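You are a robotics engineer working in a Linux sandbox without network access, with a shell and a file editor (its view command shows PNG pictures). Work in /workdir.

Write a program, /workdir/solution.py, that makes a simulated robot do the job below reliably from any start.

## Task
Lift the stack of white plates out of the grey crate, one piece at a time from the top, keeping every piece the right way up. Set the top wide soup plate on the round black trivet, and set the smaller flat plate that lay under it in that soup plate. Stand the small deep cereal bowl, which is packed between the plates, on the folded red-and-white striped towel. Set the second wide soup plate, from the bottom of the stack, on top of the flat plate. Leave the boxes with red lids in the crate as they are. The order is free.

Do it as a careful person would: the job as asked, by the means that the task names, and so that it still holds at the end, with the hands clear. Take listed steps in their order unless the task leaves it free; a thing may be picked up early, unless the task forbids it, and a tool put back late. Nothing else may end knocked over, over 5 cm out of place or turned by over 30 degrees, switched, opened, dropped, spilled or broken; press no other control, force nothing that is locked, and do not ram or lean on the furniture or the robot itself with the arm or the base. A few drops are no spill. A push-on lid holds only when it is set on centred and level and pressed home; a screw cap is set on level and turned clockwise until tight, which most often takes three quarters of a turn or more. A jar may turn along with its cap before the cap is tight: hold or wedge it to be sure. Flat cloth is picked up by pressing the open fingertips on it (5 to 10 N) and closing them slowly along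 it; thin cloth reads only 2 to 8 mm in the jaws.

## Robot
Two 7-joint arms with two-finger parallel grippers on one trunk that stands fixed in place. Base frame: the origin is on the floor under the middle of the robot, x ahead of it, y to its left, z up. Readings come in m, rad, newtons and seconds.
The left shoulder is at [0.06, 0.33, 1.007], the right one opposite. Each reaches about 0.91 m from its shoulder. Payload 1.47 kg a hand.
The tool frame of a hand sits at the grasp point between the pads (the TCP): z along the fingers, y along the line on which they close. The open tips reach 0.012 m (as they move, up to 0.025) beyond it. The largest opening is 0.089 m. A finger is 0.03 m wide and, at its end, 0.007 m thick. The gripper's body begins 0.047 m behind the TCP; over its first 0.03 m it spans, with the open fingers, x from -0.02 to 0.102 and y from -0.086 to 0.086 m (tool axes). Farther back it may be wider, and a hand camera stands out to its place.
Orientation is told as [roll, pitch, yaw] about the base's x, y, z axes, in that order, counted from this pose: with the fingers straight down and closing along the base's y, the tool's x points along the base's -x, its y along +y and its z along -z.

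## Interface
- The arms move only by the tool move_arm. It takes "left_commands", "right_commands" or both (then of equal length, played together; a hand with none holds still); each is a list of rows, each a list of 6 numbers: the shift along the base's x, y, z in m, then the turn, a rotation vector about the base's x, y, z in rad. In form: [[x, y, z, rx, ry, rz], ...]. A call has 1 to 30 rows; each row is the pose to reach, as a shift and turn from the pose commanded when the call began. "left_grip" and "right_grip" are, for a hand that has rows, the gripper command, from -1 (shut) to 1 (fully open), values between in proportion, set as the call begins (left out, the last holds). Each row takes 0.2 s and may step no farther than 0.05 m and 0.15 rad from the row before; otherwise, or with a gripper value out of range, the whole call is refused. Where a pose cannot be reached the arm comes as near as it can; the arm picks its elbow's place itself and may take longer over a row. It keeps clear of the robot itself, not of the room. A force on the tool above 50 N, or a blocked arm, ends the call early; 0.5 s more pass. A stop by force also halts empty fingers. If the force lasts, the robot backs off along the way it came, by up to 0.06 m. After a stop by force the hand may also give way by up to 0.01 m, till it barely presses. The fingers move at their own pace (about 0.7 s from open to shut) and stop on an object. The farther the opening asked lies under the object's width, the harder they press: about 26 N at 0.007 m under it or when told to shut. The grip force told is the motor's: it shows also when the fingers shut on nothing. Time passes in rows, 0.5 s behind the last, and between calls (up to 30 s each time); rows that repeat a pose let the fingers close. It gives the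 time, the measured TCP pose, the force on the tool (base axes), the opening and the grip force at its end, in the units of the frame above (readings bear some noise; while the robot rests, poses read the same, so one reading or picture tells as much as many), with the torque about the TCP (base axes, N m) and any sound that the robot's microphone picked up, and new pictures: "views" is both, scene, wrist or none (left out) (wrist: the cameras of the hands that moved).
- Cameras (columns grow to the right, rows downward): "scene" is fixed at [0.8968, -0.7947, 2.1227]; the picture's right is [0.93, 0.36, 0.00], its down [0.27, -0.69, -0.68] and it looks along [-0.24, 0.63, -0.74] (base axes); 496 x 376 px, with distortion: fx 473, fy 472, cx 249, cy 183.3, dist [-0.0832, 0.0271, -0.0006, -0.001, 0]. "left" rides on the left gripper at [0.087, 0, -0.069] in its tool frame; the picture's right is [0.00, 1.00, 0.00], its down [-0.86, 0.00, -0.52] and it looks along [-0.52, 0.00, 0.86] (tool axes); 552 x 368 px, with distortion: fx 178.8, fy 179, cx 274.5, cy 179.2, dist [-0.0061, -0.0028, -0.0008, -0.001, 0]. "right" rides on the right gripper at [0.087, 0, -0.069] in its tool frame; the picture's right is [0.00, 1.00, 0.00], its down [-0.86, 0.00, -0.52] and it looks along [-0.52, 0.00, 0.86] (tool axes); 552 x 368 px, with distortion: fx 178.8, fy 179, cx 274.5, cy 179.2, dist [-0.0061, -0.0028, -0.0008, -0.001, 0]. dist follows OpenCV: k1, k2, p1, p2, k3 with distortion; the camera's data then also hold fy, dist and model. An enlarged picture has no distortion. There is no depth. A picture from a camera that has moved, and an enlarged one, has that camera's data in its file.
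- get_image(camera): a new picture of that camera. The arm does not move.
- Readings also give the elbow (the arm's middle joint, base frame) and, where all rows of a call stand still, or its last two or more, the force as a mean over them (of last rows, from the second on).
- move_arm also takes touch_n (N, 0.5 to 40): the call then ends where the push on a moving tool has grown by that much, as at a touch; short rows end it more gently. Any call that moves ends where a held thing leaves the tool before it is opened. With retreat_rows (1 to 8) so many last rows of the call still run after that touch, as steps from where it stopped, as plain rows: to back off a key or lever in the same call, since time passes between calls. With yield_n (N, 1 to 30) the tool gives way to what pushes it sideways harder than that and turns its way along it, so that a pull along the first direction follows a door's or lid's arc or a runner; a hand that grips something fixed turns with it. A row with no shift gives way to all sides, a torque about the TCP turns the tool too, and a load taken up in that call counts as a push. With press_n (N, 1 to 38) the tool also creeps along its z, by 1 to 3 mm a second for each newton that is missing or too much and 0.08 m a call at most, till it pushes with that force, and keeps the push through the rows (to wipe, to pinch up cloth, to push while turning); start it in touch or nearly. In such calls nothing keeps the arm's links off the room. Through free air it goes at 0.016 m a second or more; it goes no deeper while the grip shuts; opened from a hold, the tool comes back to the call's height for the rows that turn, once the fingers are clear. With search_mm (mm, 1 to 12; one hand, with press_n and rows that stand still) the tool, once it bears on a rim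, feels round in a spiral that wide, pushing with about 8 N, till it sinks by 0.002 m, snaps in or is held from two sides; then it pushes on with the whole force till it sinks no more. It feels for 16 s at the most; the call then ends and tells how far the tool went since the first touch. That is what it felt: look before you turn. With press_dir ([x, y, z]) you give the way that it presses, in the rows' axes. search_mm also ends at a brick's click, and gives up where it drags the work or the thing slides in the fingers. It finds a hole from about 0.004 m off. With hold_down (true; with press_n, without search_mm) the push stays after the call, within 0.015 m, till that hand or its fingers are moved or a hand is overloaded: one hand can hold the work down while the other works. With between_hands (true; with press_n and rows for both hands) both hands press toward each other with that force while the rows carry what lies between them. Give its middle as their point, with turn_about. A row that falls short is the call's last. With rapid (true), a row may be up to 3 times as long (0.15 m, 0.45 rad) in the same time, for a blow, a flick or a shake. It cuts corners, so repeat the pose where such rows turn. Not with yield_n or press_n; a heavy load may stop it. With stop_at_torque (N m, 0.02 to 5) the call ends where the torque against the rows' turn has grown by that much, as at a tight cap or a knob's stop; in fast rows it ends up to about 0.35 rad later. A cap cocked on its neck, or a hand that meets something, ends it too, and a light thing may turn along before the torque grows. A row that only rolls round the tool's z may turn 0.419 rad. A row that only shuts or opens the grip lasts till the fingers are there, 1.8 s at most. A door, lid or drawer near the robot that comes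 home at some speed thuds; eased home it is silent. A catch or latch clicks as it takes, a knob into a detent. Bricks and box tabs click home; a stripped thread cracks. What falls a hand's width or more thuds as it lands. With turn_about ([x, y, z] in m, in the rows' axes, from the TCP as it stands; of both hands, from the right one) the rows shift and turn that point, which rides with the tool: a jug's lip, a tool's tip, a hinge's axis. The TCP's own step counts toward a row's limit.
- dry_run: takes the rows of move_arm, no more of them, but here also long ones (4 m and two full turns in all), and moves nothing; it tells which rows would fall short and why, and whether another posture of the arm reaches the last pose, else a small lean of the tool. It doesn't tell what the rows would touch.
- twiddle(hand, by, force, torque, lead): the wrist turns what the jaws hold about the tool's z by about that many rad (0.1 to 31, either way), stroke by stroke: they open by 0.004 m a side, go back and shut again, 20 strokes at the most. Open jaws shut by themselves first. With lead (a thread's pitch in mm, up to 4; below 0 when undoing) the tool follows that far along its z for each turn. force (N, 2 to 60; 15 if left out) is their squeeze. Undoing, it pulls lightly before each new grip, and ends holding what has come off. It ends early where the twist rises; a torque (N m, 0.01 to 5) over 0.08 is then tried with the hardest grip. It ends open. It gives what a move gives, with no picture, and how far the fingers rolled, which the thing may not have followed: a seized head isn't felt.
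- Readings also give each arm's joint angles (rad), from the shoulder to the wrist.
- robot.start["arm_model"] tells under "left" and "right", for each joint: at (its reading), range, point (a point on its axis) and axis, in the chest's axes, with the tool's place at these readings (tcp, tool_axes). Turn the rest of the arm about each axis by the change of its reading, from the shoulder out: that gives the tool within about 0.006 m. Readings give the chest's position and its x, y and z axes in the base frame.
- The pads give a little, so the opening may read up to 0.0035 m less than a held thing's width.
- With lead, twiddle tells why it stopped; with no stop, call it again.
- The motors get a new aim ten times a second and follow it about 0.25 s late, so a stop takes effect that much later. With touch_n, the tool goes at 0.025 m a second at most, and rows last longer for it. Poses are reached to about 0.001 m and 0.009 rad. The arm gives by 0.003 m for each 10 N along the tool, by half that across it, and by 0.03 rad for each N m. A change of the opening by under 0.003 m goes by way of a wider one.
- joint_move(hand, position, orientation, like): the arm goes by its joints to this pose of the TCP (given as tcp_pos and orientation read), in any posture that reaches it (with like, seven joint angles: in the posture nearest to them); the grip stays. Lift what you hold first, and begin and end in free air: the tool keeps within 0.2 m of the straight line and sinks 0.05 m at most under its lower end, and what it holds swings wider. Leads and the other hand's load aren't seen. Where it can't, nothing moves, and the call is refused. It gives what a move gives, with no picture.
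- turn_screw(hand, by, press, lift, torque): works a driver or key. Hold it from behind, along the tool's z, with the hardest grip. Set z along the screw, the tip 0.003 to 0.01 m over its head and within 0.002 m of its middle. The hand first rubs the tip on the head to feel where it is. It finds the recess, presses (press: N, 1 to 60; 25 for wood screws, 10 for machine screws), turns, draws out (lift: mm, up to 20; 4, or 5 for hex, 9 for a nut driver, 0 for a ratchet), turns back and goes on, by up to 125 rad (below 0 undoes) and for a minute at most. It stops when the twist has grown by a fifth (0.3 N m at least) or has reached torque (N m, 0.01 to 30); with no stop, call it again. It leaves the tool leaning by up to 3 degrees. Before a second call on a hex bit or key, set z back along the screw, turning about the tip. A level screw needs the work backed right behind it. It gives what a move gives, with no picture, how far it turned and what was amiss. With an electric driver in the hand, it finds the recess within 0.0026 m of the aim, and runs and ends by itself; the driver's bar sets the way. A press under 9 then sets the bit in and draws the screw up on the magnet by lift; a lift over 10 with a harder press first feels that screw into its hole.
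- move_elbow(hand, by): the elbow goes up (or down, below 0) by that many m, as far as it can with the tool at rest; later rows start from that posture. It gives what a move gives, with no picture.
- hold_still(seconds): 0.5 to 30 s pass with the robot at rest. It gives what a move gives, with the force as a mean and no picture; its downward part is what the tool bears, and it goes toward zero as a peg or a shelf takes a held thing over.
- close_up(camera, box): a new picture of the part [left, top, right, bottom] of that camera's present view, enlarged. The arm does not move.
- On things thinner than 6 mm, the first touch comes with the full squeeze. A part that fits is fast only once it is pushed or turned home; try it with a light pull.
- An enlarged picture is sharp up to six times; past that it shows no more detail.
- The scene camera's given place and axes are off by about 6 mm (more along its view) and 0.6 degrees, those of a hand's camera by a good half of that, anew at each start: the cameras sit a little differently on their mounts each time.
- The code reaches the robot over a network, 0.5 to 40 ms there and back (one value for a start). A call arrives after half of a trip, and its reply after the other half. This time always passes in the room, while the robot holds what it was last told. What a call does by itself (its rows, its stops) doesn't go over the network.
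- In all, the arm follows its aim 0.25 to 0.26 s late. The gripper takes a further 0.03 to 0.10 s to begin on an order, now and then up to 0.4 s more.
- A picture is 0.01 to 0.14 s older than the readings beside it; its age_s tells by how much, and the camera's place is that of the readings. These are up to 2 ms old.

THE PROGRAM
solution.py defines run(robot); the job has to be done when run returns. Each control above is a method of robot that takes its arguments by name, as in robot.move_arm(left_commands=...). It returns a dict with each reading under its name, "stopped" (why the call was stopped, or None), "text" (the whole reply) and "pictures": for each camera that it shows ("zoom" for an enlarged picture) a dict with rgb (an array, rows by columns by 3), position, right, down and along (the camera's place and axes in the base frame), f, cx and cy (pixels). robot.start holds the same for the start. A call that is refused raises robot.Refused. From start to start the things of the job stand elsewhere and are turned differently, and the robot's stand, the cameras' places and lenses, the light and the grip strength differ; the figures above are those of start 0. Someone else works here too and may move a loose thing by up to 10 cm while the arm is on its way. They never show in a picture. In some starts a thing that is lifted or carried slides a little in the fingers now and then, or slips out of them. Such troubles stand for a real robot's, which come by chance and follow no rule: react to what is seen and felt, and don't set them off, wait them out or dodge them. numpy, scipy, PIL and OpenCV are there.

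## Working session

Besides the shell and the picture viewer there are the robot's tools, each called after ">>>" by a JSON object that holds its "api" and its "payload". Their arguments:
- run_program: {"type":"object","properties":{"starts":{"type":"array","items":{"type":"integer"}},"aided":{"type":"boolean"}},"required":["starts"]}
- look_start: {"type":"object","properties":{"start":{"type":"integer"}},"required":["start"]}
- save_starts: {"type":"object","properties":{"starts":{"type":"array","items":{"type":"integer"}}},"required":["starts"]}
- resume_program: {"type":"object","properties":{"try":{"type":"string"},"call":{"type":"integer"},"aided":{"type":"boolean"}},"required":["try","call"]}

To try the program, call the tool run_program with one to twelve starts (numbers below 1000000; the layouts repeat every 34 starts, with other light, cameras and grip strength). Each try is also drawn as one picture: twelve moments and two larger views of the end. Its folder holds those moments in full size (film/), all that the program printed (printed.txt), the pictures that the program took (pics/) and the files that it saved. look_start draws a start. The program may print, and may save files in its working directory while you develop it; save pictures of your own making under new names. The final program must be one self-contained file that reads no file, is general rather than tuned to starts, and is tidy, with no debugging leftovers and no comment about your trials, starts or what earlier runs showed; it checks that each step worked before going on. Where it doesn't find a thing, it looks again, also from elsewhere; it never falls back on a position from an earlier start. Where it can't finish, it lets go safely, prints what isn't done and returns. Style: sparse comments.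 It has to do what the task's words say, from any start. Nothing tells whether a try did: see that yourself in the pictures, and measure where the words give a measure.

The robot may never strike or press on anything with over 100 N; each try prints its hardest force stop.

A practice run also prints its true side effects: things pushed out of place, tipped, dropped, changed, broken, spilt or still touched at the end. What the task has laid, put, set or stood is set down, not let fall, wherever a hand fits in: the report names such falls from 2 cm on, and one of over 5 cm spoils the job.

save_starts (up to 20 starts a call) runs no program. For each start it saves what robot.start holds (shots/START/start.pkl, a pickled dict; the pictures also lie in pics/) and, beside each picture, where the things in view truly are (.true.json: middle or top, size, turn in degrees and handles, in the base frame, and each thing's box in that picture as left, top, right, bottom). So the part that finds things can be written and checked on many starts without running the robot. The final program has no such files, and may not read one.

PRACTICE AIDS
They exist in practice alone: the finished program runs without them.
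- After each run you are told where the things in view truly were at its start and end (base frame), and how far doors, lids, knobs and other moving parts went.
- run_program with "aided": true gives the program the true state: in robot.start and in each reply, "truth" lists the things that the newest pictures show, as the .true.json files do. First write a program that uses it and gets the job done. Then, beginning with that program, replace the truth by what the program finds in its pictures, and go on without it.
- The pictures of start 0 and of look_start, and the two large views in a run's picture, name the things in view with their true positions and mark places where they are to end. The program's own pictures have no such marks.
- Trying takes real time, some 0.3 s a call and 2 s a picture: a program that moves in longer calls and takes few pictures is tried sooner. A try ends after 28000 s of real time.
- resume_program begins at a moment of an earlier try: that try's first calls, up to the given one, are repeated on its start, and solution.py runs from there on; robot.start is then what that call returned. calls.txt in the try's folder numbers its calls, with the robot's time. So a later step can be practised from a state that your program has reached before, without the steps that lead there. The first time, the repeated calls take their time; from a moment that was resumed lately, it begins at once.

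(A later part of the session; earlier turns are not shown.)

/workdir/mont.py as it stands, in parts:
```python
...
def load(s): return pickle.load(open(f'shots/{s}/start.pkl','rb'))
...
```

```bash
cd /workdir; cat runs/014_start1/trace.txt | cut -c1-230 | head -220
```

```text
2 8 r  [0.4322, -0.3766, 1.3467] F [-0.6, -0.2, 0.7] T0.04 w 0.0888 q56 [1.  1.1] 
       cereal b [0.7, -0.08, 1.129] t0 | folded t [0.555, 0.272, 0.918] t0 | side pla [0.7, -0.08, 1.168] t0 | striped  [0.7, -0.08, 1.113] t0 | striped  [0.709, -0.075, 1.188] t0 | trivet [0.836, 0.253, 0.919] t0
   ~ best_fit [0.443, -0.3735, 1.4675] t55 [0.968] r0.047
6 17 l  [0.4546, 0.2377, 1.316] F [0.0, 0.6, 0.6] T0.03 w 0.0888 q56 [0.2 0.4] 
   ~ best_fit [0.4585, 0.2379, 1.4311] t55 [0.964] r0.047
11 25 r joint_move [0.4333, -0.3771, 1.3467] F [0.3, -0.5, -0.6] T0.01 w 0.0888 q56 [0.2 0.8] 
   ~ find_bottle [1.0226, 0.2807, 1.135] t0
   ~ best_fit [0.7013, -0.0783, 1.0837] t0 [0.371 0.462] r0.218
   ~ best_fit [0.7085, -0.0742, 1.213] t1 [0.929 0.568] r0.127
   ~ best_fit [0.8408, 0.2513, 0.9246] t0 [0.931] r0.090
   ~ plan_hold az 168 skew 0
28 44 l pick [0.5272, -0.0364, 1.2993] F [-0.6, -0.4, -0.5] T0.08 w 0.0276 q56 [0.4 0.8] 
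       oblong b [0.7, -0.08, 1.081] t0 | plastic  [0.7, -0.08, 0.995] t0 | square b [0.7, -0.08, 1.013] t0
   ~ best_fit [0.7091, -0.072, 1.2099] t0 [0.824] r0.127
30 46 l pick [0.5567, -0.04, 1.2368] F [0.0, -0.3, -0.2] T0.01 w 0.0276 q56 [0.4 0.6] 
   ~ best_fit [0.7094, -0.0729, 1.2096] t0 [0.754] r0.127
32 46 l pick [0.5667, -0.0434, 1.2301] F [0.9, 0.0, 0.3] T0.02 w 0.0276 q56 [0.4 0.6] 
33 48 l pick [0.5968, -0.0473, 1.208] F [-1.2, -0.6, 0.8] T0.03 w 0.0276 q56 [0.4 0.6] 
34 49 l grip<pick [0.5969, -0.0472, 1.2078] F [0.2, 0.4, 0.0] T0.06 w 0.0118 q56 [0.4 0.6] 
35 52 l grip<pick [0.5972, -0.0482, 1.2079] F [-0.1, -0.4, 0.0] T0.55 w 0.0044 q56 [0.4 0.6] 
36 54 l lift [0.5971, -0.0479, 1.2419] F [0.2, -0.4, -5.0] T0.59 w 0.0044 q56 [0.4 0.6] 
       striped  [0.711, -0.077, 1.224] t0
       striped  [0.711, -0.077, 1.225] t0
   ~ best_fit [0.7142, -0.0747, 1.2461] t1 [0.754 0.394] r0.127
   ~ measure bite 0.0331 droop 0.000
39 56 l carry [0.5934, -0.0474, 1.3253] F [0.0, -0.4, -5.3] T0.60 w 0.0044 q56 [0.4 0.9] 
40 62 l carry [0.7421, 0.317, 1.2418] F [-0.2, 0.7, -5.7] T0.62 w 0.0044 q56 [0.  0.7] 
       dish soa [1.01, 0.28, 1.022] t0 | striped  [0.837, 0.248, 1.225] t1
   ~ best_fit [0.8376, 0.2493, 1.2472] t1 [0.809 0.251] r0.127
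   ~ measure bite 0.0360 droop 0.001
   ~ best_fit [0.8385, 0.2546, 0.9237] t0 [0.918] r0.090
43 65 l carry [0.7421, 0.3189, 1.0899] F [1.2, 0.8, -4.4] T0.58 w 0.0044 q56 [0.  0.4] 
       striped  [0.837, 0.25, 1.073] t0
   ~ best_fit [0.8386, 0.2515, 1.0943] t1 [0.938 0.191] r0.127
   ~ measure bite 0.0351 droop 0.000
   ~ best_fit [0.838, 0.2547, 0.9245] t0 [0.876] r0.090
46 68 l set_down [0.7403, 0.3192, 0.9949] F [0.0, 0.1, -4.5] T0.62 w 0.0044 q56 [0.  0.2] 
47 70 l set_down [0.7405, 0.3194, 0.9684] F [0.3, 0.3, -3.2] T0.46 w 0.004 q56 [0.  0.1] {'stopped in row 11 (left hand)': 'the force on the tool changed by as much as was asked; the commanded p'}
48 72 l grip<let_go [0.7401, 0.3191, 0.9677] F [0.8, -0.1, 0.2] T0.04 w 0.02 q56 [0.  0.1] 
49 74 l let_go [0.7029, 0.3432, 1.0] F [-0.1, 0.5, -0.9] T0.05 w 0.02 q56 [0.  0.2] 
55 87 l joint_move [0.4548, 0.2375, 1.3154] F [0.5, 0.2, 0.5] T0.02 w 0.0885 q56 [0.  0.4] 
       striped  [0.836, 0.251, 0.952] t0
   ~ best_fit [0.8364, 0.2504, 0.9789] t2 [0.734] r0.127
   ~ best_fit [0.7005, -0.0796, 1.1817] t1 [0.928 0.864] r0.099
   ~ best_fit [0.8354, 0.2505, 0.9801] t2 [0.733] r0.127
   ~ plan_hold az 127 skew 0
70 98 l pick [0.5995, 0.0531, 1.2507] F [0.2, 0.1, 0.7] T0.02 w 0.0236 q56 [1.  0.5] 
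   ~ best_fit [0.7026, -0.08, 1.1771] t0 [0.955] r0.099
72 99 l pick [0.6206, 0.0268, 1.1926] F [-0.8, 0.4, -0.7] T0.01 w 0.0236 q56 [1.2 0.5] 
   ~ best_fit [0.7015, -0.0797, 1.1783] t0 [0.94] r0.099
74 100 l pick [0.6269, 0.0176, 1.1903] F [0.6, -1.1, 0.5] T0.02 w 0.0236 q56 [1.2 0.5] 
75 101 l pick [0.6405, 0.0006, 1.1803] F [0.0, 0.6, 0.0] T0.02 w 0.0236 q56 [1.3 0.5] 
76 102 l grip<pick [0.6404, 0.0006, 1.1803] F [-0.5, 0.2, -0.5] T0.02 w 0.0117 q56 [1.3 0.5] 
77 104 l grip<pick [0.6406, 0.0007, 1.1804] F [-0.5, -0.1, 0.4] T0.27 w 0.0048 q56 [1.3 0.5] 
78 106 l lift [0.6409, 0.0018, 1.2161] F [1.1, 0.1, -4.8] T0.34 w 0.0051 q56 [1.2 0.5] 
       side pla [0.701, -0.079, 1.204] t2
   ~ best_fit [0.7013, -0.0781, 1.2146] t2 [0.857 0.499] r0.099
   ~ measure bite 0.0242 droop 0.004
81 108 l carry [0.6422, -0.0034, 1.3154] F [0.4, -0.4, -3.3] T0.29 w 0.0051 q56 [0.7 0.9] 
82 112 l carry [0.7534, 0.305, 1.2548] F [0.2, -1.2, -2.7] T0.32 w 0.0051 q56 [1. 1.] 
       side pla [0.833, 0.25, 1.222] t14
   ~ best_fit [0.8324, 0.2508, 1.2341] t14 [0.869 0.254] r0.099
   ~ measure bite 0.0263 droop 0.006
   ~ best_fit [0.8371, 0.253, 0.975] t1 [0.908] r0.127
85 115 l carry [0.7578, 0.3062, 1.1029] F [-0.8, 0.0, -4.1] T0.35 w 0.0051 q56 [1.2 0.7] 
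       side pla [0.837, 0.252, 1.07] t14
   ~ best_fit [0.8399, 0.2517, 1.081] t14 [0.898 0.27 ] r0.099
   ~ measure bite 0.0235 droop 0.006
   ~ best_fit [0.8371, 0.2529, 0.9739] t1 [0.832] r0.127
88 117 l set_down [0.755, 0.3075, 1.0279] F [0.1, -0.3, -2.1] T0.40 w 0.0051 q56 [1.4 0.7] 
89 121 l set_down [0.7555, 0.3084, 0.9914] F [0.3, 1.4, -2.7] T0.09 w 0.0051 q56 [1.5 0.7] {'stopped in row 14 (left hand)': 'the force on the tool changed by as much as was asked; the commanded p'}
90 122 l let_in [0.757, 0.3068, 0.9943] F [-1.7, 0.5, -0.3] T0.04 w 0.0125 q56 [1.5 0.7] 
91 124 l let_in [0.7582, 0.3066, 0.9903] F [-1.2, 0.6, -1.8] T0.06 w 0.0125 q56 [1.1 0.7] 
92 124 l let_in [0.7625, 0.304, 0.9946] F [-2.3, 1.6, -2.3] T0.05 w 0.0273 q56 [1.1 0.8] 
93 126 l let_in [0.7627, 0.3023, 0.9923] F [0.4, -1.7, 2.3] T0.06 w 0.026 q56 [0.8 1. ] 
94 130 l let_in [0.7454, 0.3136, 1.0049] F [-0.9, 0.3, 0.1] T0.03 w 0.0264 q56 [0.8 1. ] 
95 131 l let_in [0.7332, 0.322, 1.0312] F [-0.6, 1.0, -0.7] T0.03 w 0.0264 q56 [0.7 1. ] 
101 140 l joint_move [0.4552, 0.2373, 1.3151] F [-0.2, -0.1, -0.4] T0.06 w 0.0881 q56 [0.  0.4] 
       side pla [0.827, 0.257, 0.949] t4 | striped  [0.834, 0.252, 0.952] t0
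   ~ best_fit [0.8371, 0.257, 0.9557] t3 [0.932] r0.099
   ~ best_fit [0.6975, -0.0804, 1.1685] t3 [0.745 0.601] r0.073
   ~ find_towel None
   ~ find_towel [0.5559, 0.2723, 0.928] t0
   ~ plan_hold az 173 skew 35
124 161 r pick [0.603, -0.077, 1.2743] F [0.1, -0.3, 0.1] T0.01 w 0.0336 q56 [0.  1.2] 
   ~ best_fit [0.6999, -0.0761, 1.1621] t0 [0.956] r0.073
126 162 r pick [0.6184, -0.0718, 1.1988] F [-0.2, 1.6, 0.1] T0.04 w 0.0336 q56 [0.1 1.1] 
   ~ best_fit [0.7005, -0.0765, 1.1613] t0 [0.942] r0.073
128 163 r pick [0.6216, -0.0733, 1.1866] F [-0.7, -0.1, 0.7] T0.03 w 0.0336 q56 [0.1 1.1] 
129 165 r pick [0.6292, -0.0751, 1.153] F [0.4, 0.1, 0.9] T0.05 w 0.0336 q56 [0. 1.] 
130 166 r grip<pick [0.6291, -0.0751, 1.153] F [1.2, 0.4, 0.0] T0.02 w 0.0207 q56 [0. 1.] 
131 167 r grip<pick [0.6292, -0.0752, 1.1529] F [0.9, 0.1, 0.3] T0.10 w 0.0133 q56 [0. 1.] 
132 169 r lift [0.6295, -0.0747, 1.1879] F [0.4, -0.3, -2.5] T0.26 w 0.0133 q56 [-0.   1.1] 
       cereal b [0.7, -0.078, 1.164] t0 | striped  [0.7, -0.08, 1.114] t0
   ~ best_fit [0.6992, -0.0763, 1.1977] t1 [0.219 0.792] r0.073
   ~ measure bite 0.0343 droop 0.001
135 171 r carry [0.6301, -0.0752, 1.2697] F [0.1, 0.0, -2.7] T0.25 w 0.0133 q56 [-0.1  1.3] 
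136 175 r carry [0.4792, 0.1522, 1.2562] F [-0.2, -0.4, -2.9] T0.20 w 0.0133 q56 [-0.6  1.3] {'right hand out of reach, approache': 'row 15 (row 15: joint 1 at its end (1 is at the shoulder); short by 0.'}
137 176 r carry [0.478, 0.1531, 1.256] F [0.4, 0.3, -3.0] T0.21 w 0.0133 q56 [-0.6  1.3] {'right hand out of reach, approache': 'row 1 (row 1: joint 1 at its end (1 is at the shoulder); short by 0.01'}
138 176 r carry [0.4775, 0.1545, 1.2566] F [0.0, -0.9, -3.7] T0.23 w 0.0133 q56 [-0.6  1.3] {'right hand out of reach, approache': 'row 1 (row 1: joint 1 at its end (1 is at the shoulder); short by 0.01'}
139 177 r carry [0.4761, 0.1561, 1.257] F [0.3, -0.2, -3.9] T0.23 w 0.0133 q56 [-0.6  1.3] {'right hand out of reach, approache': 'row 1 (row 1: joint 1 at its end (1 is at the shoulder); short by 0.01'}
140 178 r carry [0.4749, 0.1572, 1.2571] F [0.4, 0.0, -3.5] T0.23 w 0.0133 q56 [-0.6  1.3] {'right hand out of reach, approache': 'row 1 (row 1: joint 1 at its end (1 is at the shoulder); short by 0.01'}
141 178 r carry [0.4738, 0.1584, 1.257] F [0.3, -0.3, -4.1] T0.24 w 0.0133 q56 [-0.6  1.3] {'right hand out of reach, approache': 'row 1 (row 1: joint 1 at its end (1 is at the shoulder); short by 0.01'}
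the cereal bowl: the right arm falls short
143 183 r grip<withdraw [0.4326, -0.3768, 1.3471] F [0.2, 0.0, 0.7] T0.02 w 0.0887 q56 [-0.7  0.9] {'heard': 'crash, thud'}
144 185 r joint_move [0.4336, -0.3769, 1.3472] F [-0.4, -0.2, 0.2] T0.04 w 0.0889 q56 [0.2 0.8] 
       cereal b [14.893, 8.381, -60.027] t143
   ~ best_fit None r0.073
   ~ best_fit None r0.073
   ~ best_fit None r0.073
   ~ best_fit None r0.073
   ~ best_fit [0.7146, 0.3281, 1.0661] t1 [0.741] r0.073
   ~ plan_hold az 149 skew 55
151 198 r pick [0.5675, 0.2887, 1.2323] F [-1.2, -1.1, 1.9] T0.11 w 0.0887 q56 [-0.1  0.6] 
152 199 r pick [0.5857, 0.3084, 1.1717] F [0.0, -0.7, 0.5] T0.04 w 0.034 q56 [-0.1  0.5] 
   ~ best_fit None r0.073
the cereal bowl: it is not where it was
   ~ best_fit [0.7149, 0.3273, 1.064] t3 [0.747] r0.073
   ~ plan_hold az 149 skew 55
162 213 r pick [0.5679, 0.2881, 1.231] F [0.0, 0.8, -0.4] T0.04 w 0.0885 q56 [-0.2  0.6] 
163 214 r pick [0.5853, 0.3121, 1.1686] F [-0.4, 0.0, -0.3] T0.03 w 0.0337 q56 [-0.2  0.4] 
   ~ best_fit None r0.073
the cereal bowl: it is not where it was
   ~ best_fit [0.7154, 0.3278, 1.068] t2 [0.769] r0.073
   ~ plan_hold az 149 skew 55
173 229 r pick [0.5702, 0.2835, 1.232] F [0.2, 0.4, 0.4] T0.04 w 0.0883 q56 [-0.2  0.6] 
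174 230 r pick [0.5839, 0.3026, 1.1776] F [0.5, -1.0, -0.3] T0.02 w 0.0344 q56 [-0.2  0.5] 
   ~ best_fit None r0.073
the cereal bowl: it is not where it was
   ~ best_fit [0.7148, 0.3292, 1.069] t2 [0.8] r0.073
   ~ plan_hold az 149 skew 55
184 245 r pick [0.5803, 0.3005, 1.1815] F [0.4, 0.5, 0.0] T0.01 w 0.0342 q56 [-0.3  0.5] 
   ~ best_fit None r0.073
the cereal bowl: it is not where it was
   ~ best_fit [0.7165, 0.3281, 1.068] t3 [0.761] r0.073
   ~ plan_hold az 149 skew 55
194 260 r pick [0.5838, 0.2997, 1.181] F [-0.5, -0.1, 0.1] T0.04 w 0.0345 q56 [-0.3  0.5] 
   ~ best_fit None r0.073
the cereal bowl: it is not where it was
   ~ best_fit [0.7144, 0.3288, 1.0656] t2 [0.752] r0.073
   ~ plan_hold az 149 skew 55
204 274 r pick [0.5684, 0.2893, 1.2324] F [-0.5, -0.8, 0.7] T0.09 w 0.0887 q56 [-0.4  0.6] 
205 275 r pick [0.5818, 0.3096, 1.169] F [0.1, 1.0, 0.6] T0.02 w 0.0345 q56 [-0.5  0.5] 
   ~ best_fit None r0.073
the cereal bowl: it is not where it was
Traceback (most recent call last):
  File "/workdir/wrap.py", line 41, in run
    try: job.run(p)
         ~~~~~~~^^^
  File "/workdir/job.py", line 828, in run
    Job(robot).run()
    ~~~~~~~~~~~~~~^^
  File "/workdir/job.py", line 824, in run
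    self.shift(piece)
    ~~~~~~~~~~^^^^^^^
  File "/workdir/job.py", line 814, in shift
    raise NotFound(trouble)
job.NotFound: it is not where it was
```

```bash
cd /workdir; cat aided.py | head -220
```

```text
import sys; sys.path.insert(0,'/workdir')
from dev import *
SH={'left':np.array([.06,.33,1.007]),'right':np.array([.06,-.33,1.007])}
HAND=np.array([[0,.018,-.03,.02],[0,-.018,-.03,.02],[0,.047,-.055,.022],[0,-.047,-.055,.022],[0,.02,-.095,.042],[0,-.02,-.095,.042],[0,0,-.14,.045],[0,0,-.19,.05],[0,0,-.25,.06],[.087,0,-.078,.03]])
def wrist(h,p,R):
    z=R[:,2]; w=p-0.247*z-SH[h]; side=w-(w@z)*z
    return w-0.076*side/np.linalg.norm(side)
def reach(h,p,R): return np.linalg.norm(wrist(h,p,R))
def balls(h,p,R):
    w=wrist(h,p,R); d=min(np.linalg.norm(w),0.648); u=w/np.linalg.norm(w); a=(d*d+0.2977**2-0.351**2)/(2*d)
    up=UP-u[2]*u; e=a*u+np.sqrt(max(0.2977**2-a*a,0))*up/np.linalg.norm(up)
    return np.vstack([np.c_[p+HAND[:,:3]@R.T,HAND[:,3]]]+[np.r_[SH[h]+w+(e-w)*k,0.06] for k in (0,.25,.5)])
def dist(obs,B):
    best=B[:,2]-0.91-B[:,3]
    for o in obs:
        if o[0]=='cyl': d=np.linalg.norm(B[:,:2]-o[1],axis=1)-o[2]
        else:
            q=np.abs(B[:,:2]-o[1])-o[2]; d=np.linalg.norm(np.maximum(q,0),axis=1)+np.minimum(q.max(1),0)
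        e=B[:,2]-o[3]
        best=np.minimum(best,np.hypot(np.maximum(d,0),np.maximum(e,0))+np.minimum(np.maximum(d,e),0)-B[:,3])
    return best.min()
def camframe(pos,head,down):
    R=frame(head,down-D(31),0); return np.array(pos)-R@[0.087,0,-0.069],R
def bowlgrip(c,az,psi):
    p,R=rimgrip(c,0.073,az,D(76),0.008,psi,1)
    if R[2,0]<0: R=R@np.diag([-1,-1,1.])
    return p-0.011*np.sin(psi)*np.array([-np.sin(az),np.cos(az),0]),R
class Lost(Exception): pass
def run(robot):
    sys.stdout=open('trace.txt','w',buffering=1)
    b=Bot(robot); b.shot('scene')
    def look(h,tag,zoom=None):
        b.shot(h); b.log[-1]['tag']=tag
        tr=b.truth
        for t in b.truth: known[t['name']]=t
        if tag=='survey': zoom=[166,40,466,240]
        if tag.startswith('view'): zoom=[126,10,456,270]
        if zoom is not None: b.shot(h,zoom); b.log[-1]['tag']=tag+'_zoom'; b.truth=tr
        for t in b.truth: known[t['name']]=t
    known={}
    def cal(h):
        tr=b.truth; p,R=b.pose(h); b.move(h,p+[-0.02,0,0.12],frame(np.arctan2(R[1,2],R[0,2])*0.3,D(-35),0),tag='cal'); b.shot(h,[166,170,386,316]); b.log[-1]['tag']='cal'; b.move(h,p,R); b.truth=tr
    def unroll(h):
        m=robot.start['arm_model'][h]; p,R=b.pose(h)
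        b.move(h,p,Rot.from_rotvec(-m['at'][6]*np.array(m['axis'][6])).as_matrix()@R,tag='unroll',w=0.14); print(b.r[h+'_joint angles'])
    unroll('right'); b.move('right',*camframe([0.40,-0.40,1.45],D(35),D(48))); print(b.r['right_joint angles']); look('right','survey'); cal('right')
    unroll('left'); b.move('left',*camframe([0.42,0.25,1.42],D(-20),D(50))); print(b.r['left_joint angles']); look('left','survey'); cal('left')
    def obstacles():
        return [('box',np.array(known['plastic crate']['centre'][:2]),np.array([.2,.15]),1.08),('cyl',np.array(known['dish soap']['centre'][:2]) if 'dish soap' in known else np.array(known['plastic crate']['centre'][:2])+[.31,.36],0.04,1.135)]
    def carry(h,*a,**k):
        r=b.move(h,*a,**k)
        if (r['stopped'] and 'touch_n' not in k) or r[h+'_gripper_width']<0.002: raise Lost
    def pick(h,name,gripf,w,bias):
        for tries in range(3):
            c=rim(b.thing(name)); p,R=gripf(c)
            b.move(h,p-0.09*R[:,2]+[0,0,.05],R,tag='to',width=w); look(h,'view '+name)
            if np.linalg.norm(rim(b.thing(name))-c)>0.003: continue
            p=p+bias*R[:,1]*np.sign(R[2,1])
            back=R[:,2]
            if name=='cereal bowl': back=-(UP-R[2,1]*R[:,1]); back/=np.linalg.norm(back)
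            b.move(h,p-0.055*back,R,tag='pre'); look(h,'pre '+name)
            if np.linalg.norm(rim(b.thing(name))-c)<=0.003: break
        b.move(h,p,R,v=0.005,touch_n=4,tag='in')
        b.grip(h,0.013 if name!='cereal bowl' else 0.02,n=1); b.grip(h,0); b.shot(h)
        carry(h,p+[0,0,0.05],R,v=0.008,hold=3,tag='lift'); look(h,'lift '+name)
        return c,p,R
    def place(h,c,p,R,dest,rad,zrim,obs,tilt,touch,name):
        def turned(c2,az,tilt):
            az0=np.arctan2(*(p-c)[1::-1]); Q=Rot.from_rotvec(-tilt*np.array([-np.sin(az),np.cos(az),0])).as_matrix()@Rot.from_rotvec([0,0,az-az0]).as_matrix()
            return c2+Q@(p-c),Q@R
        def plan():
            c2=np.r_[dest(),zrim]; best=None
            for az in D(np.arange(0,360,4)):
                p2,R2=turned(c2,az,0); hi=p2+[0,0,0.18]
                cost=10*max(0,reach(h,hi,R2)-0.63)+10*max(0,0.03-dist(obs,balls(h,p2,R2)))+0.3*reach(h,p2,R2)
                if best is None or cost<best[0]: best=cost,az,reach(h,hi,R2),dist(obs,balls(h,p2,R2))
            print('plan',np.round(best,3)); return c2,best[1]
        c2,az=plan(); p2,R2=turned(c2,az,0); z=b.pose(h)[0][2]
        while reach(h,np.r_[p2[:2],z],R2)>0.63 and z>p2[2]+0.17: z-=0.01
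        a,Ra=b.pose(h); mid=a+0.7*(np.r_[p2[:2],a[2]]-a); Rm=Rot.from_rotvec(0.7*Rot.from_matrix(R2@Ra.T).as_rotvec()).as_matrix()@Ra
        while reach(h,mid,Rm)>0.63: mid[0]-=0.01
        carry(h,mid,Rm,v=0.02,tag='mid'); look(h,'mid '+name)
        c2,az=plan(); p2,R2=turned(c2,az,0)
        carry(h,[p2[0],p2[1],z],R2,v=0.02,hold=3,tag='over'); look(h,'over '+name)
        c2,az=plan(); p2,R2=turned(c2,az,0)
        carry(h,p2+[0,0,0.11],R2,v=0.02,hold=3,tag='hover'); look(h,'hover '+name)
        c2,az=plan(); p2,R2=turned(c2,az,tilt)
        carry(h,p2+[0,0,0.035],R2,v=0.02,hold=3,tag='down'); look(h,'down '+name)
        carry(h,p2-[0,0,.015],R2,v=0.003,touch_n=touch,tag='touch'); b.shot(h)
        return c2,az
    def leave(h,d,name):
        p,R=b.pose(h)
        back=R[:,2]
        if name=='bowl': back=-(UP-R[2,1]*R[:,1]); back/=np.linalg.norm(back)
        b.move(h,p-d*back,R,v=0.01,tag='out')
        p,R=b.pose(h); p[0]-=0.04; p[2]=1.17
        if h=='left': R=frame(np.arctan2(R[1,2],R[0,2]),D(36),-np.pi/2)
        b.move(h,p,R,tag='up'); look(h,'after '+name)
        if h=='left': b.move(h,*camframe([0.42,0.25,1.42],D(-20),D(50)),tag='home')
        else: b.move(h,[0.45,0.05,1.3],R,tag='back'); b.move(h,*camframe([0.40,-0.40,1.45],D(35),D(48)),tag='home')
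        look(h,'survey')
    def facing(c): return np.arctan2(0.33-c[1],0.06-c[0])
    def clear(c):
        c=np.array(c[:2]); best=None
        for dx in np.arange(-.03,.031,.002):
            for dy in np.arange(-.03,.031,.002):
                cost=np.hypot(dx,dy)+5*max(0,0.012-dist(obstacles(),np.array([[c[0]+dx,c[1]+dy,1.05,0.128]])))
                if best is None or cost<best[0]: best=cost,c+[dx,dy]
        return best[1]
    wall=lambda r:(r-0.128)*0.727
    low=lambda: np.array(b.thing('striped soup bowl',-1)['centre'][:2])
    try:
        h='left'; n='striped soup bowl'
        c,p,R=pick(h,n,lambda c:rimgrip(c,0.128,facing(c),D(35),0.010,0,1),0.028,0.003)
        place(h,c,p,R,lambda:clear(known['trivet']['centre']),0.128,0.9745,obstacles(),0,3,'top')
        b.grip(h,0.022); leave(h,0.05,'top')
        c,p,R=pick(h,'side plate',lambda c:rimgrip(c,0.1,facing(c),D(23),-0.003,0,1),0.024,0.002)
        c2,a2=place(h,c,p,R,low,0.1,0.972,obstacles(),D(11),2.5,'flat'); c0=np.r_[low(),0.976]
        r,z,a=fingerat(b,h,c0,a2,0.004,0.021)
        b.move(h,*fingerpose(c0,a2,r,z,a,0.012,s=0.021),width=0.012,tag='open')
        b.move(h,*fingerpose(c0,a2,r,z-0.003,D(48),0.012,s=0.021),w=0.05,tag='pivot')
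        b.move(h,*fingerpose(c0,a2,r,z-0.003,D(48),0.026,s=0.021),width=0.026,tag='open')
        for r,a in [(0.090,62),(0.110,62)]:
            b.move(h,*fingerpose(c0,a2,r,wall(r)+0.015,D(a),0.026),v=0.003,w=0.05,tag='slide %.3f'%r); b.shot(h)
        leave(h,0.03,'flat')
        b.move('left',[0.33,0.58,1.33],frame(0,D(20),0),tag='park'); h='right'; look(h,'survey')
        plates=('cyl',low(),0.128,0.976)
        def gb(c):
            best=None; t=np.r_[known['folded tea towel']['centre'][:2],0.993]
            for psi in range(25,56,5):
                g=[min(((reach(h,bowlgrip(q,az,-D(psi))[0]+[0,0,dz],bowlgrip(q,az,-D(psi))[1]),az) for az in D(np.arange(0,360,4)))) for q,dz in((c,0.05),(t,0.18))]
                if max(g[0][0],g[1][0])<0.625: break
            print('psi',psi,g); return bowlgrip(c,g[0][1],-D(psi))
        c,p,R=pick(h,'cereal bowl',gb,0.034,0)
        place(h,c,p,R,lambda:known['folded tea towel']['centre'][:2],0.075,0.9935,obstacles()+[plates],0,2.5,'bowl')
        b.grip(h,0.028); leave(h,0.05,'bowl')
        h='left'; b.move(h,*camframe([0.42,0.25,1.42],D(-20),D(50)),tag='home'); look(h,'survey')
        c,p,R=pick(h,n,lambda c:rimgrip(c,0.128,facing(c),D(35),0.010,0,1),0.028,0.003)
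        c2,a2=place(h,c,p,R,low,0.128,0.997,obstacles()+[('cyl',np.array(known['cereal bowl']['centre'][:2]),0.075,0.995)],D(6),3,'last'); c0=np.r_[low(),0.976]
        r,z,a=fingerat(b,h,c0,a2,0.004,0.034)
        b.move(h,*fingerpose(c0,a2,r,z,a,0.012,s=0.034),width=0.012,tag='open'); b.shot(h)
        for r,a,g in [(0.112,45,.018),(0.132,50,.016)]:
            b.move(h,*fingerpose(c0,a2,r,wall(r)+g,D(a),0.016),width=0.016,v=0.003,w=0.05,tag='slide %.3f'%r); b.shot(h)
        leave(h,0.03,'last')
    except Lost:
        print('LOST'); look(h,'lost'); look('scene','lost'); b.r=robot.hold_still(seconds=2); b.note(h,'wait'); look('left','lost'); look('right','lost')
    finally:
        b.shot('scene'); b.save()
        pass
```

View /workdir/start0/pics/000_scene.png

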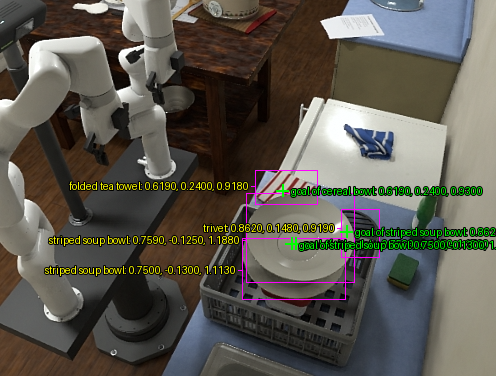

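```bash
cd /workdir; ls runs/014_start1 runs/014_start1/film | head -50; cat reach.py | head -60; python3 - <<'E'
import pickle,glob,json
for s in range(34):
    try:
        t=json.load(open(glob.glob(f'/workdir/shots/{s}/pics/*scene.true.json')[0]))
    except Exception as e:
        print(s,'none'); continue
    th=t if isinstance(t,list) else t.get('things',t)
    d={}
    for x in th: d.setdefault(x['name'],x)
    print(s,{k[:7]:[round(v,2) for v in d[k]['centre'][:2]] for k in ('plastic crate','trivet','folded tea towel','dish soap') if k in d})
E
```

```text
runs/014_start1:
calls.txt
film
film.png
log.pkl
pics
printed.txt
solution.py
trace.txt

runs/014_start1/film:
00_0s.png
01_20s.png
02_41s.png
03_62s.png
04_80s.png
05_99s.png
06_121s.png
07_145s.png
08_171s.png
09_204s.png
10_245s.png
11_275s.png
import numpy as np, json
SH={'left':np.array([.06,.33,1.007]),'right':np.array([.06,-.33,1.007])}
def need(h,p,z):
    w=p-0.247*z-SH[h]; a=w@z; b=np.linalg.norm(w-a*z)
    return np.hypot(a,b-0.076)
def grip(c,zr,r,az,tau,psi):
    o=np.array([np.cos(az),np.sin(az),0]); t=np.array([-o[1],o[0],0])
    d=-np.cos(tau)*np.array([0,0,1.])-np.sin(tau)*o
    return np.array([c[0],c[1],zr])+r*o, np.cos(psi)*d+np.sin(psi)*t
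def minpsi(h,c,zr,lim=0.635):
    for psi in range(0,90,2):
        for az in np.radians(np.arange(0,360,4)):
            for s in (1,-1):
                p,z=grip(c,zr,0.073,az,np.radians(14),s*np.radians(psi))
                if need(h,p,z)<lim: return psi
    return 99
for s in range(34):
    th={t['name']:t for t in json.load(open(f'shots/{s}/pics/000_scene.true.json'))['things']}
    b=th['cereal bowl']['centre']; t=th['folded tea towel']['centre']; v=th['trivet']['centre']
    print(s,b[:2],'L',minpsi('left',b,1.163+.05),minpsi('left',t,.99),minpsi('left',t,1.2),'R',minpsi('right',b,1.163+.05),minpsi('right',t,.99),minpsi('right',t,1.15),' towel-trivet %.3f'%np.hypot(t[0]-v[0],t[1]-v[1]),'dy triv %.3f towel %.3f'%(v[1]-b[1],t[1]-b[1]))
0 {'trivet': [0.86, 0.15], 'folded ': [0.62, 0.24]}
1 {'trivet': [0.84, 0.25], 'folded ': [0.56, 0.27]}
2 {'trivet': [0.89, 0.15], 'folded ': [0.67, 0.15]}
3 {'trivet': [0.89, 0.24], 'folded ': [0.64, 0.2]}
4 {'trivet': [0.87, 0.18], 'folded ': [0.62, 0.23]}
5 {'trivet': [0.84, 0.23], 'folded ': [0.6, 0.24]}
6 {'trivet': [0.89, 0.16], 'folded ': [0.66, 0.18]}
7 {'trivet': [0.89, 0.21], 'folded ': [0.65, 0.15]}
8 {'trivet': [0.8, 0.16], 'folded ': [0.55, 0.14]}
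9 {'trivet': [0.92, 0.23], 'folded ': [0.62, 0.18]}
10 {'trivet': [0.82, 0.17], 'folded ': [0.55, 0.12]}
11 {'trivet': [0.85, 0.18], 'folded ': [0.6, 0.12]}
12 {'trivet': [0.93, 0.29], 'folded ': [0.68, 0.26]}
13 {'trivet': [0.82, 0.28], 'folded ': [0.58, 0.3]}
14 {'trivet': [0.9, 0.23], 'folded ': [0.65, 0.27]}
15 {'trivet': [0.82, 0.25], 'folded ': [0.6, 0.25]}
16 {'trivet': [0.86, 0.19], 'folded ': [0.63, 0.18]}
17 {'trivet': [0.86, 0.2], 'folded ': [0.61, 0.22]}
18 {'trivet': [0.86, 0.15], 'folded ': [0.61, 0.23]}
19 {'trivet': [0.83, 0.22], 'folded ': [0.61, 0.18]}
20 {'trivet': [0.87, 0.13], 'folded ': [0.6, 0.12]}
21 {'trivet': [0.89, 0.22], 'folded ': [0.66, 0.25]}
22 {'trivet': [0.81, 0.23], 'folded ': [0.6, 0.22]}
23 {'trivet': [0.83, 0.23], 'folded ': [0.61, 0.28]}
24 {'trivet': [0.85, 0.22], 'folded ': [0.61, 0.2]}
25 {'trivet': [0.88, 0.18], 'folded ': [0.62, 0.15]}
26 {'trivet': [0.81, 0.25], 'folded ': [0.55, 0.18]}
27 {'trivet': [0.9, 0.23], 'folded ': [0.67, 0.18]}
28 {'trivet': [0.86, 0.25], 'folded ': [0.61, 0.31]}
29 {'trivet': [0.8, 0.22], 'folded ': [0.55, 0.28]}
30 {'trivet': [0.87, 0.09], 'folded ': [0.62, 0.17]}
31 {'trivet': [0.81, 0.19], 'folded ': [0.56, 0.1]}
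32 {'trivet': [0.9, 0.15], 'folded ': [0.67, 0.15]}
33 {'trivet': [0.85, 0.2], 'folded ': [0.61, 0.11]}
```

```bash
cd /workdir; cat slides.py; python3 slides.py runs/012_start3 runs/012_start4 runs/012_start6 runs/012_start8 runs/012_start9 2>&1 | cut -c1-200 | head -120
```

```text
import pickle,sys,numpy as np
from dev import *
np.set_printoptions(precision=1,suppress=True,linewidth=200)
for d in sys.argv[1:]:
    log=pickle.load(open(d+'/log.pkl','rb')); out={}
    for r in log:
        tag=r.get('tag','')
        if tag.split(' ')[0] in('mid','over','hover','down'):
            n=tag.split(' ')[1]; h='right' if n=='bowl' else 'left'; st=r['state']
            p=np.array(st[h+'_tcp_pos']); R=Rot.from_euler('xyz',st[h+'_orientation']).as_matrix()@R0
            name={'top':'striped soup bowl','last':'striped soup bowl','flat':'side plate','bowl':'cereal bowl'}[n]
            t=max([t for t in r['truth'] if t['name']==name],key=lambda t:t['centre'][2])
            out.setdefault(n,[]).append(1000*R.T@(t['centre']-p))
    print(d[5:],st['left_finger_force'],' '.join('%s %s~%.0f'%(n,np.round(v[0]),np.ptp(v,axis=0).max()) for n,v in out.items()))
012_start3 24.4 top [  1.  55. 105.]~384 flat [-1. 31. 99.]~1 bowl [-19.  65.  45.]~1 last [ -1.  55. 109.]~10
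012_start4 23.1 top [  2.  55. 106.]~327 flat [-2. 31. 96.]~1 bowl [-22.  64.  35.]~3 last [ -1.  48. 112.]~14
012_start6 26.6 top [  4.  54. 106.]~309 flat [-0. 30. 97.]~1 bowl [-19.  63.  36.]~1 last [ -0.  49. 119.]~1
012_start8 26.3 top [ -2.  55. 106.]~304 flat [ 1. 30. 97.]~1 bowl [-25.  59.  64.]~26 last [ -2.  54. 109.]~1
012_start9 26.0 top [  8.  -1. 135.]~410 flat [ -2.  -7. 114.]~29 bowl [-14.  63.  40.]~1 last [  0.  55. 106.]~3
```

```bash
cd /workdir; for s in 9 8 6; do echo == $s; grep -n -E "lift|mid|over|hover|down|touch" runs/012_start$s/trace.txt | cut -c1-190 | head -34; done | head -90
```

```text
== 9
21:lift 37.1 [0.6605, -0.0603, 1.2573] F [-0.8, 0.1, -5.8] T [0.35, 0.55, -0.01] w 0.0038 {}
24:mid 40.5 [0.7348, 0.172, 1.2594] F [0.2, 0.3, -5.0] T [0.09, 0.54, 0.0] w 0.0123 {}
27:over 43.0 [0.7672, 0.2707, 1.2562] F [0.2, -0.8, -5.8] T [0.01, 0.53, -0.02] w 0.0123 {}
30:hover 46.2 [0.767, 0.2713, 1.0821] F [-0.7, -0.1, -4.2] T [-0.03, 0.36, -0.02] w 0.0109 {}
33:down 48.3 [0.7674, 0.2713, 1.0057] F [0.3, 1.2, -2.8] T [0.04, 0.19, 0.11] w 0.005 {}
35:touch 50.9 [0.7668, 0.2706, 0.9839] F [-0.3, 0.9, -0.4] T [-0.17, 0.18, 0.07] w 0.0041 {'stopped in row 10 (left hand)': 'the force on the tool changed by as much as was asked; the c'}
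48:lift 72.3 [0.6537, -0.0892, 1.2414] F [0.1, 0.3, -4.0] T [0.24, 0.27, -0.01] w 0.0061 {}
51:mid 75.7 [0.7576, 0.1678, 1.2413] F [0.2, 0.1, -3.4] T [0.1, 0.33, 0.03] w 0.0063 {}
54:over 78.1 [0.8021, 0.2787, 1.2415] F [0.1, -0.6, -3.0] T [0.01, 0.33, 0.03] w 0.0063 {}
57:hover 80.9 [0.8028, 0.2788, 1.0848] F [0.4, 0.5, -2.8] T [0.02, 0.33, 0.03] w 0.0057 {}
60:down 82.7 [0.8037, 0.2779, 1.0303] F [-0.6, 0.0, -2.2] T [0.0, 0.13, -0.06] w 0.0035 {}
62:touch 83.9 [0.8038, 0.2777, 1.0262] F [-0.7, 0.5, -2.1] T [0.03, 0.16, 0.03] w 0.0035 {'stopped in row 3 (left hand)': 'the force on the tool changed by as much as was asked; the c'}
81:lift 115.3 [0.6827, -0.1067, 1.2026] F [0.7, 0.0, -2.6] T [0.08, 0.21, -0.02] w 0.0133 {}
84:mid 118.1 [0.5869, 0.0886, 1.2023] F [0.1, -0.1, -3.2] T [0.04, 0.26, -0.02] w 0.0133 {}
87:over 120.4 [0.5451, 0.1721, 1.1735] F [0.3, -0.6, -3.3] T [-0.02, 0.26, 0.04] w 0.0133 {}
90:hover 122.4 [0.5442, 0.1716, 1.0952] F [0.4, -0.6, -3.3] T [-0.03, 0.22, -0.02] w 0.0133 {}
93:down 124.4 [0.5461, 0.1722, 1.0211] F [0.6, 0.3, -3.6] T [-0.04, 0.21, 0.02] w 0.0133 {}
95:touch 127.8 [0.5448, 0.172, 0.9859] F [-0.7, -0.9, -1.3] T [-0.02, 0.05, -0.02] w 0.0133 {'stopped in row 14 (right hand)': 'the force on the tool changed by as much as was asked; the c'}
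109:lift 151.4 [0.6519, -0.0642, 1.1821] F [0.8, 0.3, -5.2] T [0.33, 0.49, 0.0] w 0.0041 {}
112:mid 154.8 [0.7536, 0.1749, 1.1817] F [-0.1, -1.3, -5.0] T [0.12, 0.58, 0.01] w 0.0041 {}
115:over 158.0 [0.7954, 0.2785, 1.1832] F [-0.1, 0.0, -4.6] T [0.05, 0.58, 0.01] w 0.0041 {}
118:hover 160.1 [0.7964, 0.2785, 1.1034] F [0.4, -0.3, -5.5] T [0.07, 0.62, -0.01] w 0.0041 {}
121:down 162.0 [0.7969, 0.2773, 1.0412] F [-1.3, -0.9, -5.4] T [0.04, 0.57, -0.04] w 0.0041 {}
123:touch 165.7 [0.7967, 0.2786, 1.0034] F [-0.1, 0.7, -2.9] T [0.03, 0.33, 0.05] w 0.0041 {'stopped in row 15 (left hand)': 'the force on the tool changed by as much as was asked; the c'}
== 8
22:lift 35.8 [0.6117, -0.0563, 1.2572] F [0.5, -0.9, -4.9] T [0.36, 0.5, -0.03] w 0.0041 {}
25:mid 38.4 [0.6622, 0.1124, 1.257] F [-0.8, 0.4, -4.9] T [0.2, 0.62, -0.02] w 0.0041 {}
28:over 40.5 [0.6835, 0.184, 1.2579] F [-0.5, -0.2, -6.1] T [0.16, 0.61, 0.0] w 0.0041 {}
31:hover 44.3 [0.684, 0.1847, 1.081] F [0.0, -0.8, -5.6] T [0.13, 0.62, 0.01] w 0.0041 {}
34:down 46.4 [0.6827, 0.1846, 1.0066] F [0.9, 0.3, -4.5] T [0.1, 0.59, 0.01] w 0.0041 {}
36:touch 50.1 [0.6839, 0.1852, 0.9682] F [0.2, -0.7, -2.6] T [0.08, 0.46, 0.07] w 0.0041 {'stopped in row 16 (left hand)': 'the force on the tool changed by as much as was asked; the c'}
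49:lift 73.1 [0.6167, -0.0696, 1.2304] F [-0.4, -0.2, -2.5] T [0.18, 0.27, -0.01] w 0.005 {}
52:mid 75.7 [0.6747, 0.1052, 1.2299] F [-0.4, -0.2, -3.5] T [0.1, 0.32, 0.06] w 0.0047 {}
55:over 78.1 [0.7025, 0.1818, 1.2304] F [0.5, 0.0, -3.5] T [0.1, 0.33, 0.0] w 0.0047 {}
58:hover 81.0 [0.7017, 0.1815, 1.0856] F [0.3, 0.3, -4.0] T [0.05, 0.34, 0.02] w 0.0047 {}
61:down 82.7 [0.7033, 0.1798, 1.0294] F [1.3, -0.8, -4.2] T [0.05, 0.35, 0.04] w 0.0047 {}
63:touch 86.3 [0.7027, 0.1802, 0.9916] F [-0.2, -0.1, -2.8] T [0.04, 0.24, 0.04] w 0.0047 {'stopped in row 15 (left hand)': 'the force on the tool changed by as much as was asked; the c'}
83:lift 113.2 [0.6337, -0.1055, 1.203] F [0.5, -0.5, -4.2] T [0.05, 0.21, 0.0] w 0.0069 {}
86:mid 115.8 [0.5276, 0.0638, 1.2025] F [-0.4, -0.2, -3.6] T [0.03, 0.25, -0.01] w 0.0053 {}
89:over 118.0 [0.4832, 0.1363, 1.2033] F [-0.3, -0.2, -4.1] T [-0.03, 0.17, 0.0] w 0.0064 {}
92:hover 120.3 [0.4836, 0.1366, 1.0963] F [0.7, -0.1, -3.0] T [-0.01, 0.17, 0.0] w 0.0064 {}
95:down 122.3 [0.4828, 0.1346, 1.0205] F [0.7, 0.4, -1.1] T [0.06, -0.01, 0.03] w 0.0046 {}
97:touch 123.4 [0.483, 0.1351, 1.0195] F [-0.2, -1.5, -1.1] T [-0.04, 0.06, -0.11] w 0.004 {'stopped in row 3 (right hand)': 'the force on the tool changed by as much as was asked; the c'}
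112:lift 146.3 [0.6037, -0.0605, 1.1841] F [-0.7, 0.6, -5.6] T [0.37, 0.49, 0.02] w 0.0041 {}
115:mid 149.1 [0.6716, 0.1362, 1.1845] F [-0.3, 0.4, -5.4] T [0.34, 0.5, 0.01] w 0.0041 {}
118:over 151.3 [0.701, 0.222, 1.1843] F [1.3, 0.3, -5.6] T [0.34, 0.53, 0.04] w 0.0041 {}
121:hover 153.4 [0.7004, 0.222, 1.1036] F [-0.9, -0.2, -5.3] T [0.33, 0.55, -0.02] w 0.0041 {}
124:down 155.4 [0.7019, 0.2213, 1.0404] F [1.1, -0.8, -5.2] T [0.36, 0.52, 0.0] w 0.0041 {}
126:touch 159.2 [0.7015, 0.2213, 0.9999] F [-0.1, 0.5, -2.9] T [0.05, 0.33, -0.05] w 0.0041 {'stopped in row 16 (left hand)': 'the force on the tool changed by as much as was asked; the c'}
== 6
21:lift 37.1 [0.7079, -0.0644, 1.2583] F [1.0, 0.4, -5.2] T [0.28, 0.56, -0.01] w 0.0044 {}
24:mid 39.8 [0.7562, 0.1135, 1.2587] F [0.0, -0.1, -5.5] T [0.18, 0.55, -0.02] w 0.0044 {}
27:over 42.0 [0.7798, 0.1886, 1.2568] F [0.6, -0.2, -5.3] T [0.12, 0.62, 0.01] w 0.0039 {}
30:hover 45.3 [0.7772, 0.1851, 1.0821] F [-0.3, -0.5, -5.2] T [0.11, 0.63, 0.01] w 0.0039 {}
33:down 47.4 [0.7759, 0.187, 1.0055] F [-1.2, -0.5, -4.8] T [0.13, 0.59, -0.01] w 0.0039 {}
35:touch 51.0 [0.778, 0.1876, 0.971] F [-0.4, -1.3, -2.6] T [0.16, 0.43, -0.03] w 0.0039 {'stopped in row 15 (left hand)': 'the force on the tool changed by as much as was asked; the c'}
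48:lift 73.3 [0.7164, -0.0755, 1.226] F [-0.3, 0.1, -4.0] T [0.18, 0.29, 0.0] w 0.0044 {}
51:mid 76.6 [0.7728, 0.1097, 1.229] F [-0.5, 0.6, -3.2] T [0.12, 0.32, -0.02] w 0.0044 {}
54:over 79.5 [0.8004, 0.1842, 1.2259] F [-0.7, -0.5, -2.9] T [0.04, 0.28, -0.01] w 0.0044 {}
57:hover 82.3 [0.8005, 0.1858, 1.0853] F [0.5, -0.8, -3.2] T [0.07, 0.34, 0.0] w 0.0044 {}
60:down 84.2 [0.8038, 0.1869, 1.0302] F [-1.1, 0.2, -3.1] T [0.04, 0.32, -0.01] w 0.0044 {}
62:touch 87.7 [0.8004, 0.1853, 0.9906] F [-1.4, 0.5, -1.6] T [0.01, 0.1, -0.04] w 0.0044 {'stopped in row 15 (left hand)': 'the force on the tool changed by as much as was asked; the c'}
82:lift 117.9 [0.7382, -0.093, 1.2037] F [-0.4, -0.1, -2.9] T [0.08, 0.17, -0.02] w 0.0137 {}
85:mid 120.9 [0.6313, 0.0985, 1.2052] F [0.9, 0.6, -2.8] T [0.04, 0.23, 0.04] w 0.0137 {}
88:over 123.1 [0.583, 0.1822, 1.1932] F [0.5, -0.7, -3.2] T [0.03, 0.25, -0.01] w 0.0137 {}
91:hover 125.3 [0.5842, 0.1836, 1.0939] F [0.2, -0.3, -4.1] T [0.07, 0.25, 0.03] w 0.0137 {}
94:down 127.3 [0.583, 0.1869, 1.0213] F [-1.1, 0.3, -3.0] T [0.02, 0.25, -0.01] w 0.0137 {}
96:touch 130.8 [0.5832, 0.1804, 0.9858] F [0.2, -0.1, -1.7] T [0.03, 0.17, 0.02] w 0.0137 {'stopped in row 15 (right hand)': 'the force on the tool changed by as much as was asked; the c'}
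111:lift 154.8 [0.7003, -0.0679, 1.1815] F [0.3, 0.3, -0.7] T [0.32, 0.55, 0.01] w 0.0039 {}
114:mid 157.9 [0.7744, 0.149, 1.1807] F [-0.1, 0.8, -0.3] T [0.4, 0.49, -0.01] w 0.0051 {}
117:over 160.9 [0.8074, 0.2421, 1.1821] F [0.0, 0.7, -0.1] T [0.36, 0.49, -0.01] w 0.0051 {}
120:hover 162.9 [0.8068, 0.2401, 1.1044] F [0.1, 0.6, -0.4] T [0.44, 0.49, -0.01] w 0.0051 {}
123:down 164.9 [0.8074, 0.2401, 1.0431] F [0.7, 0.1, 0.0] T [0.39, 0.47, -0.01] w 0.0051 {}
125:touch 168.3 [0.808, 0.2408, 1.0052] F [-0.4, 0.2, 0.2] T [0.13, 0.09, 0.02] w 0.0041 {'stopped in row 14 (left hand)': 'the force on the tool changed by as much as was asked; the c'}
```

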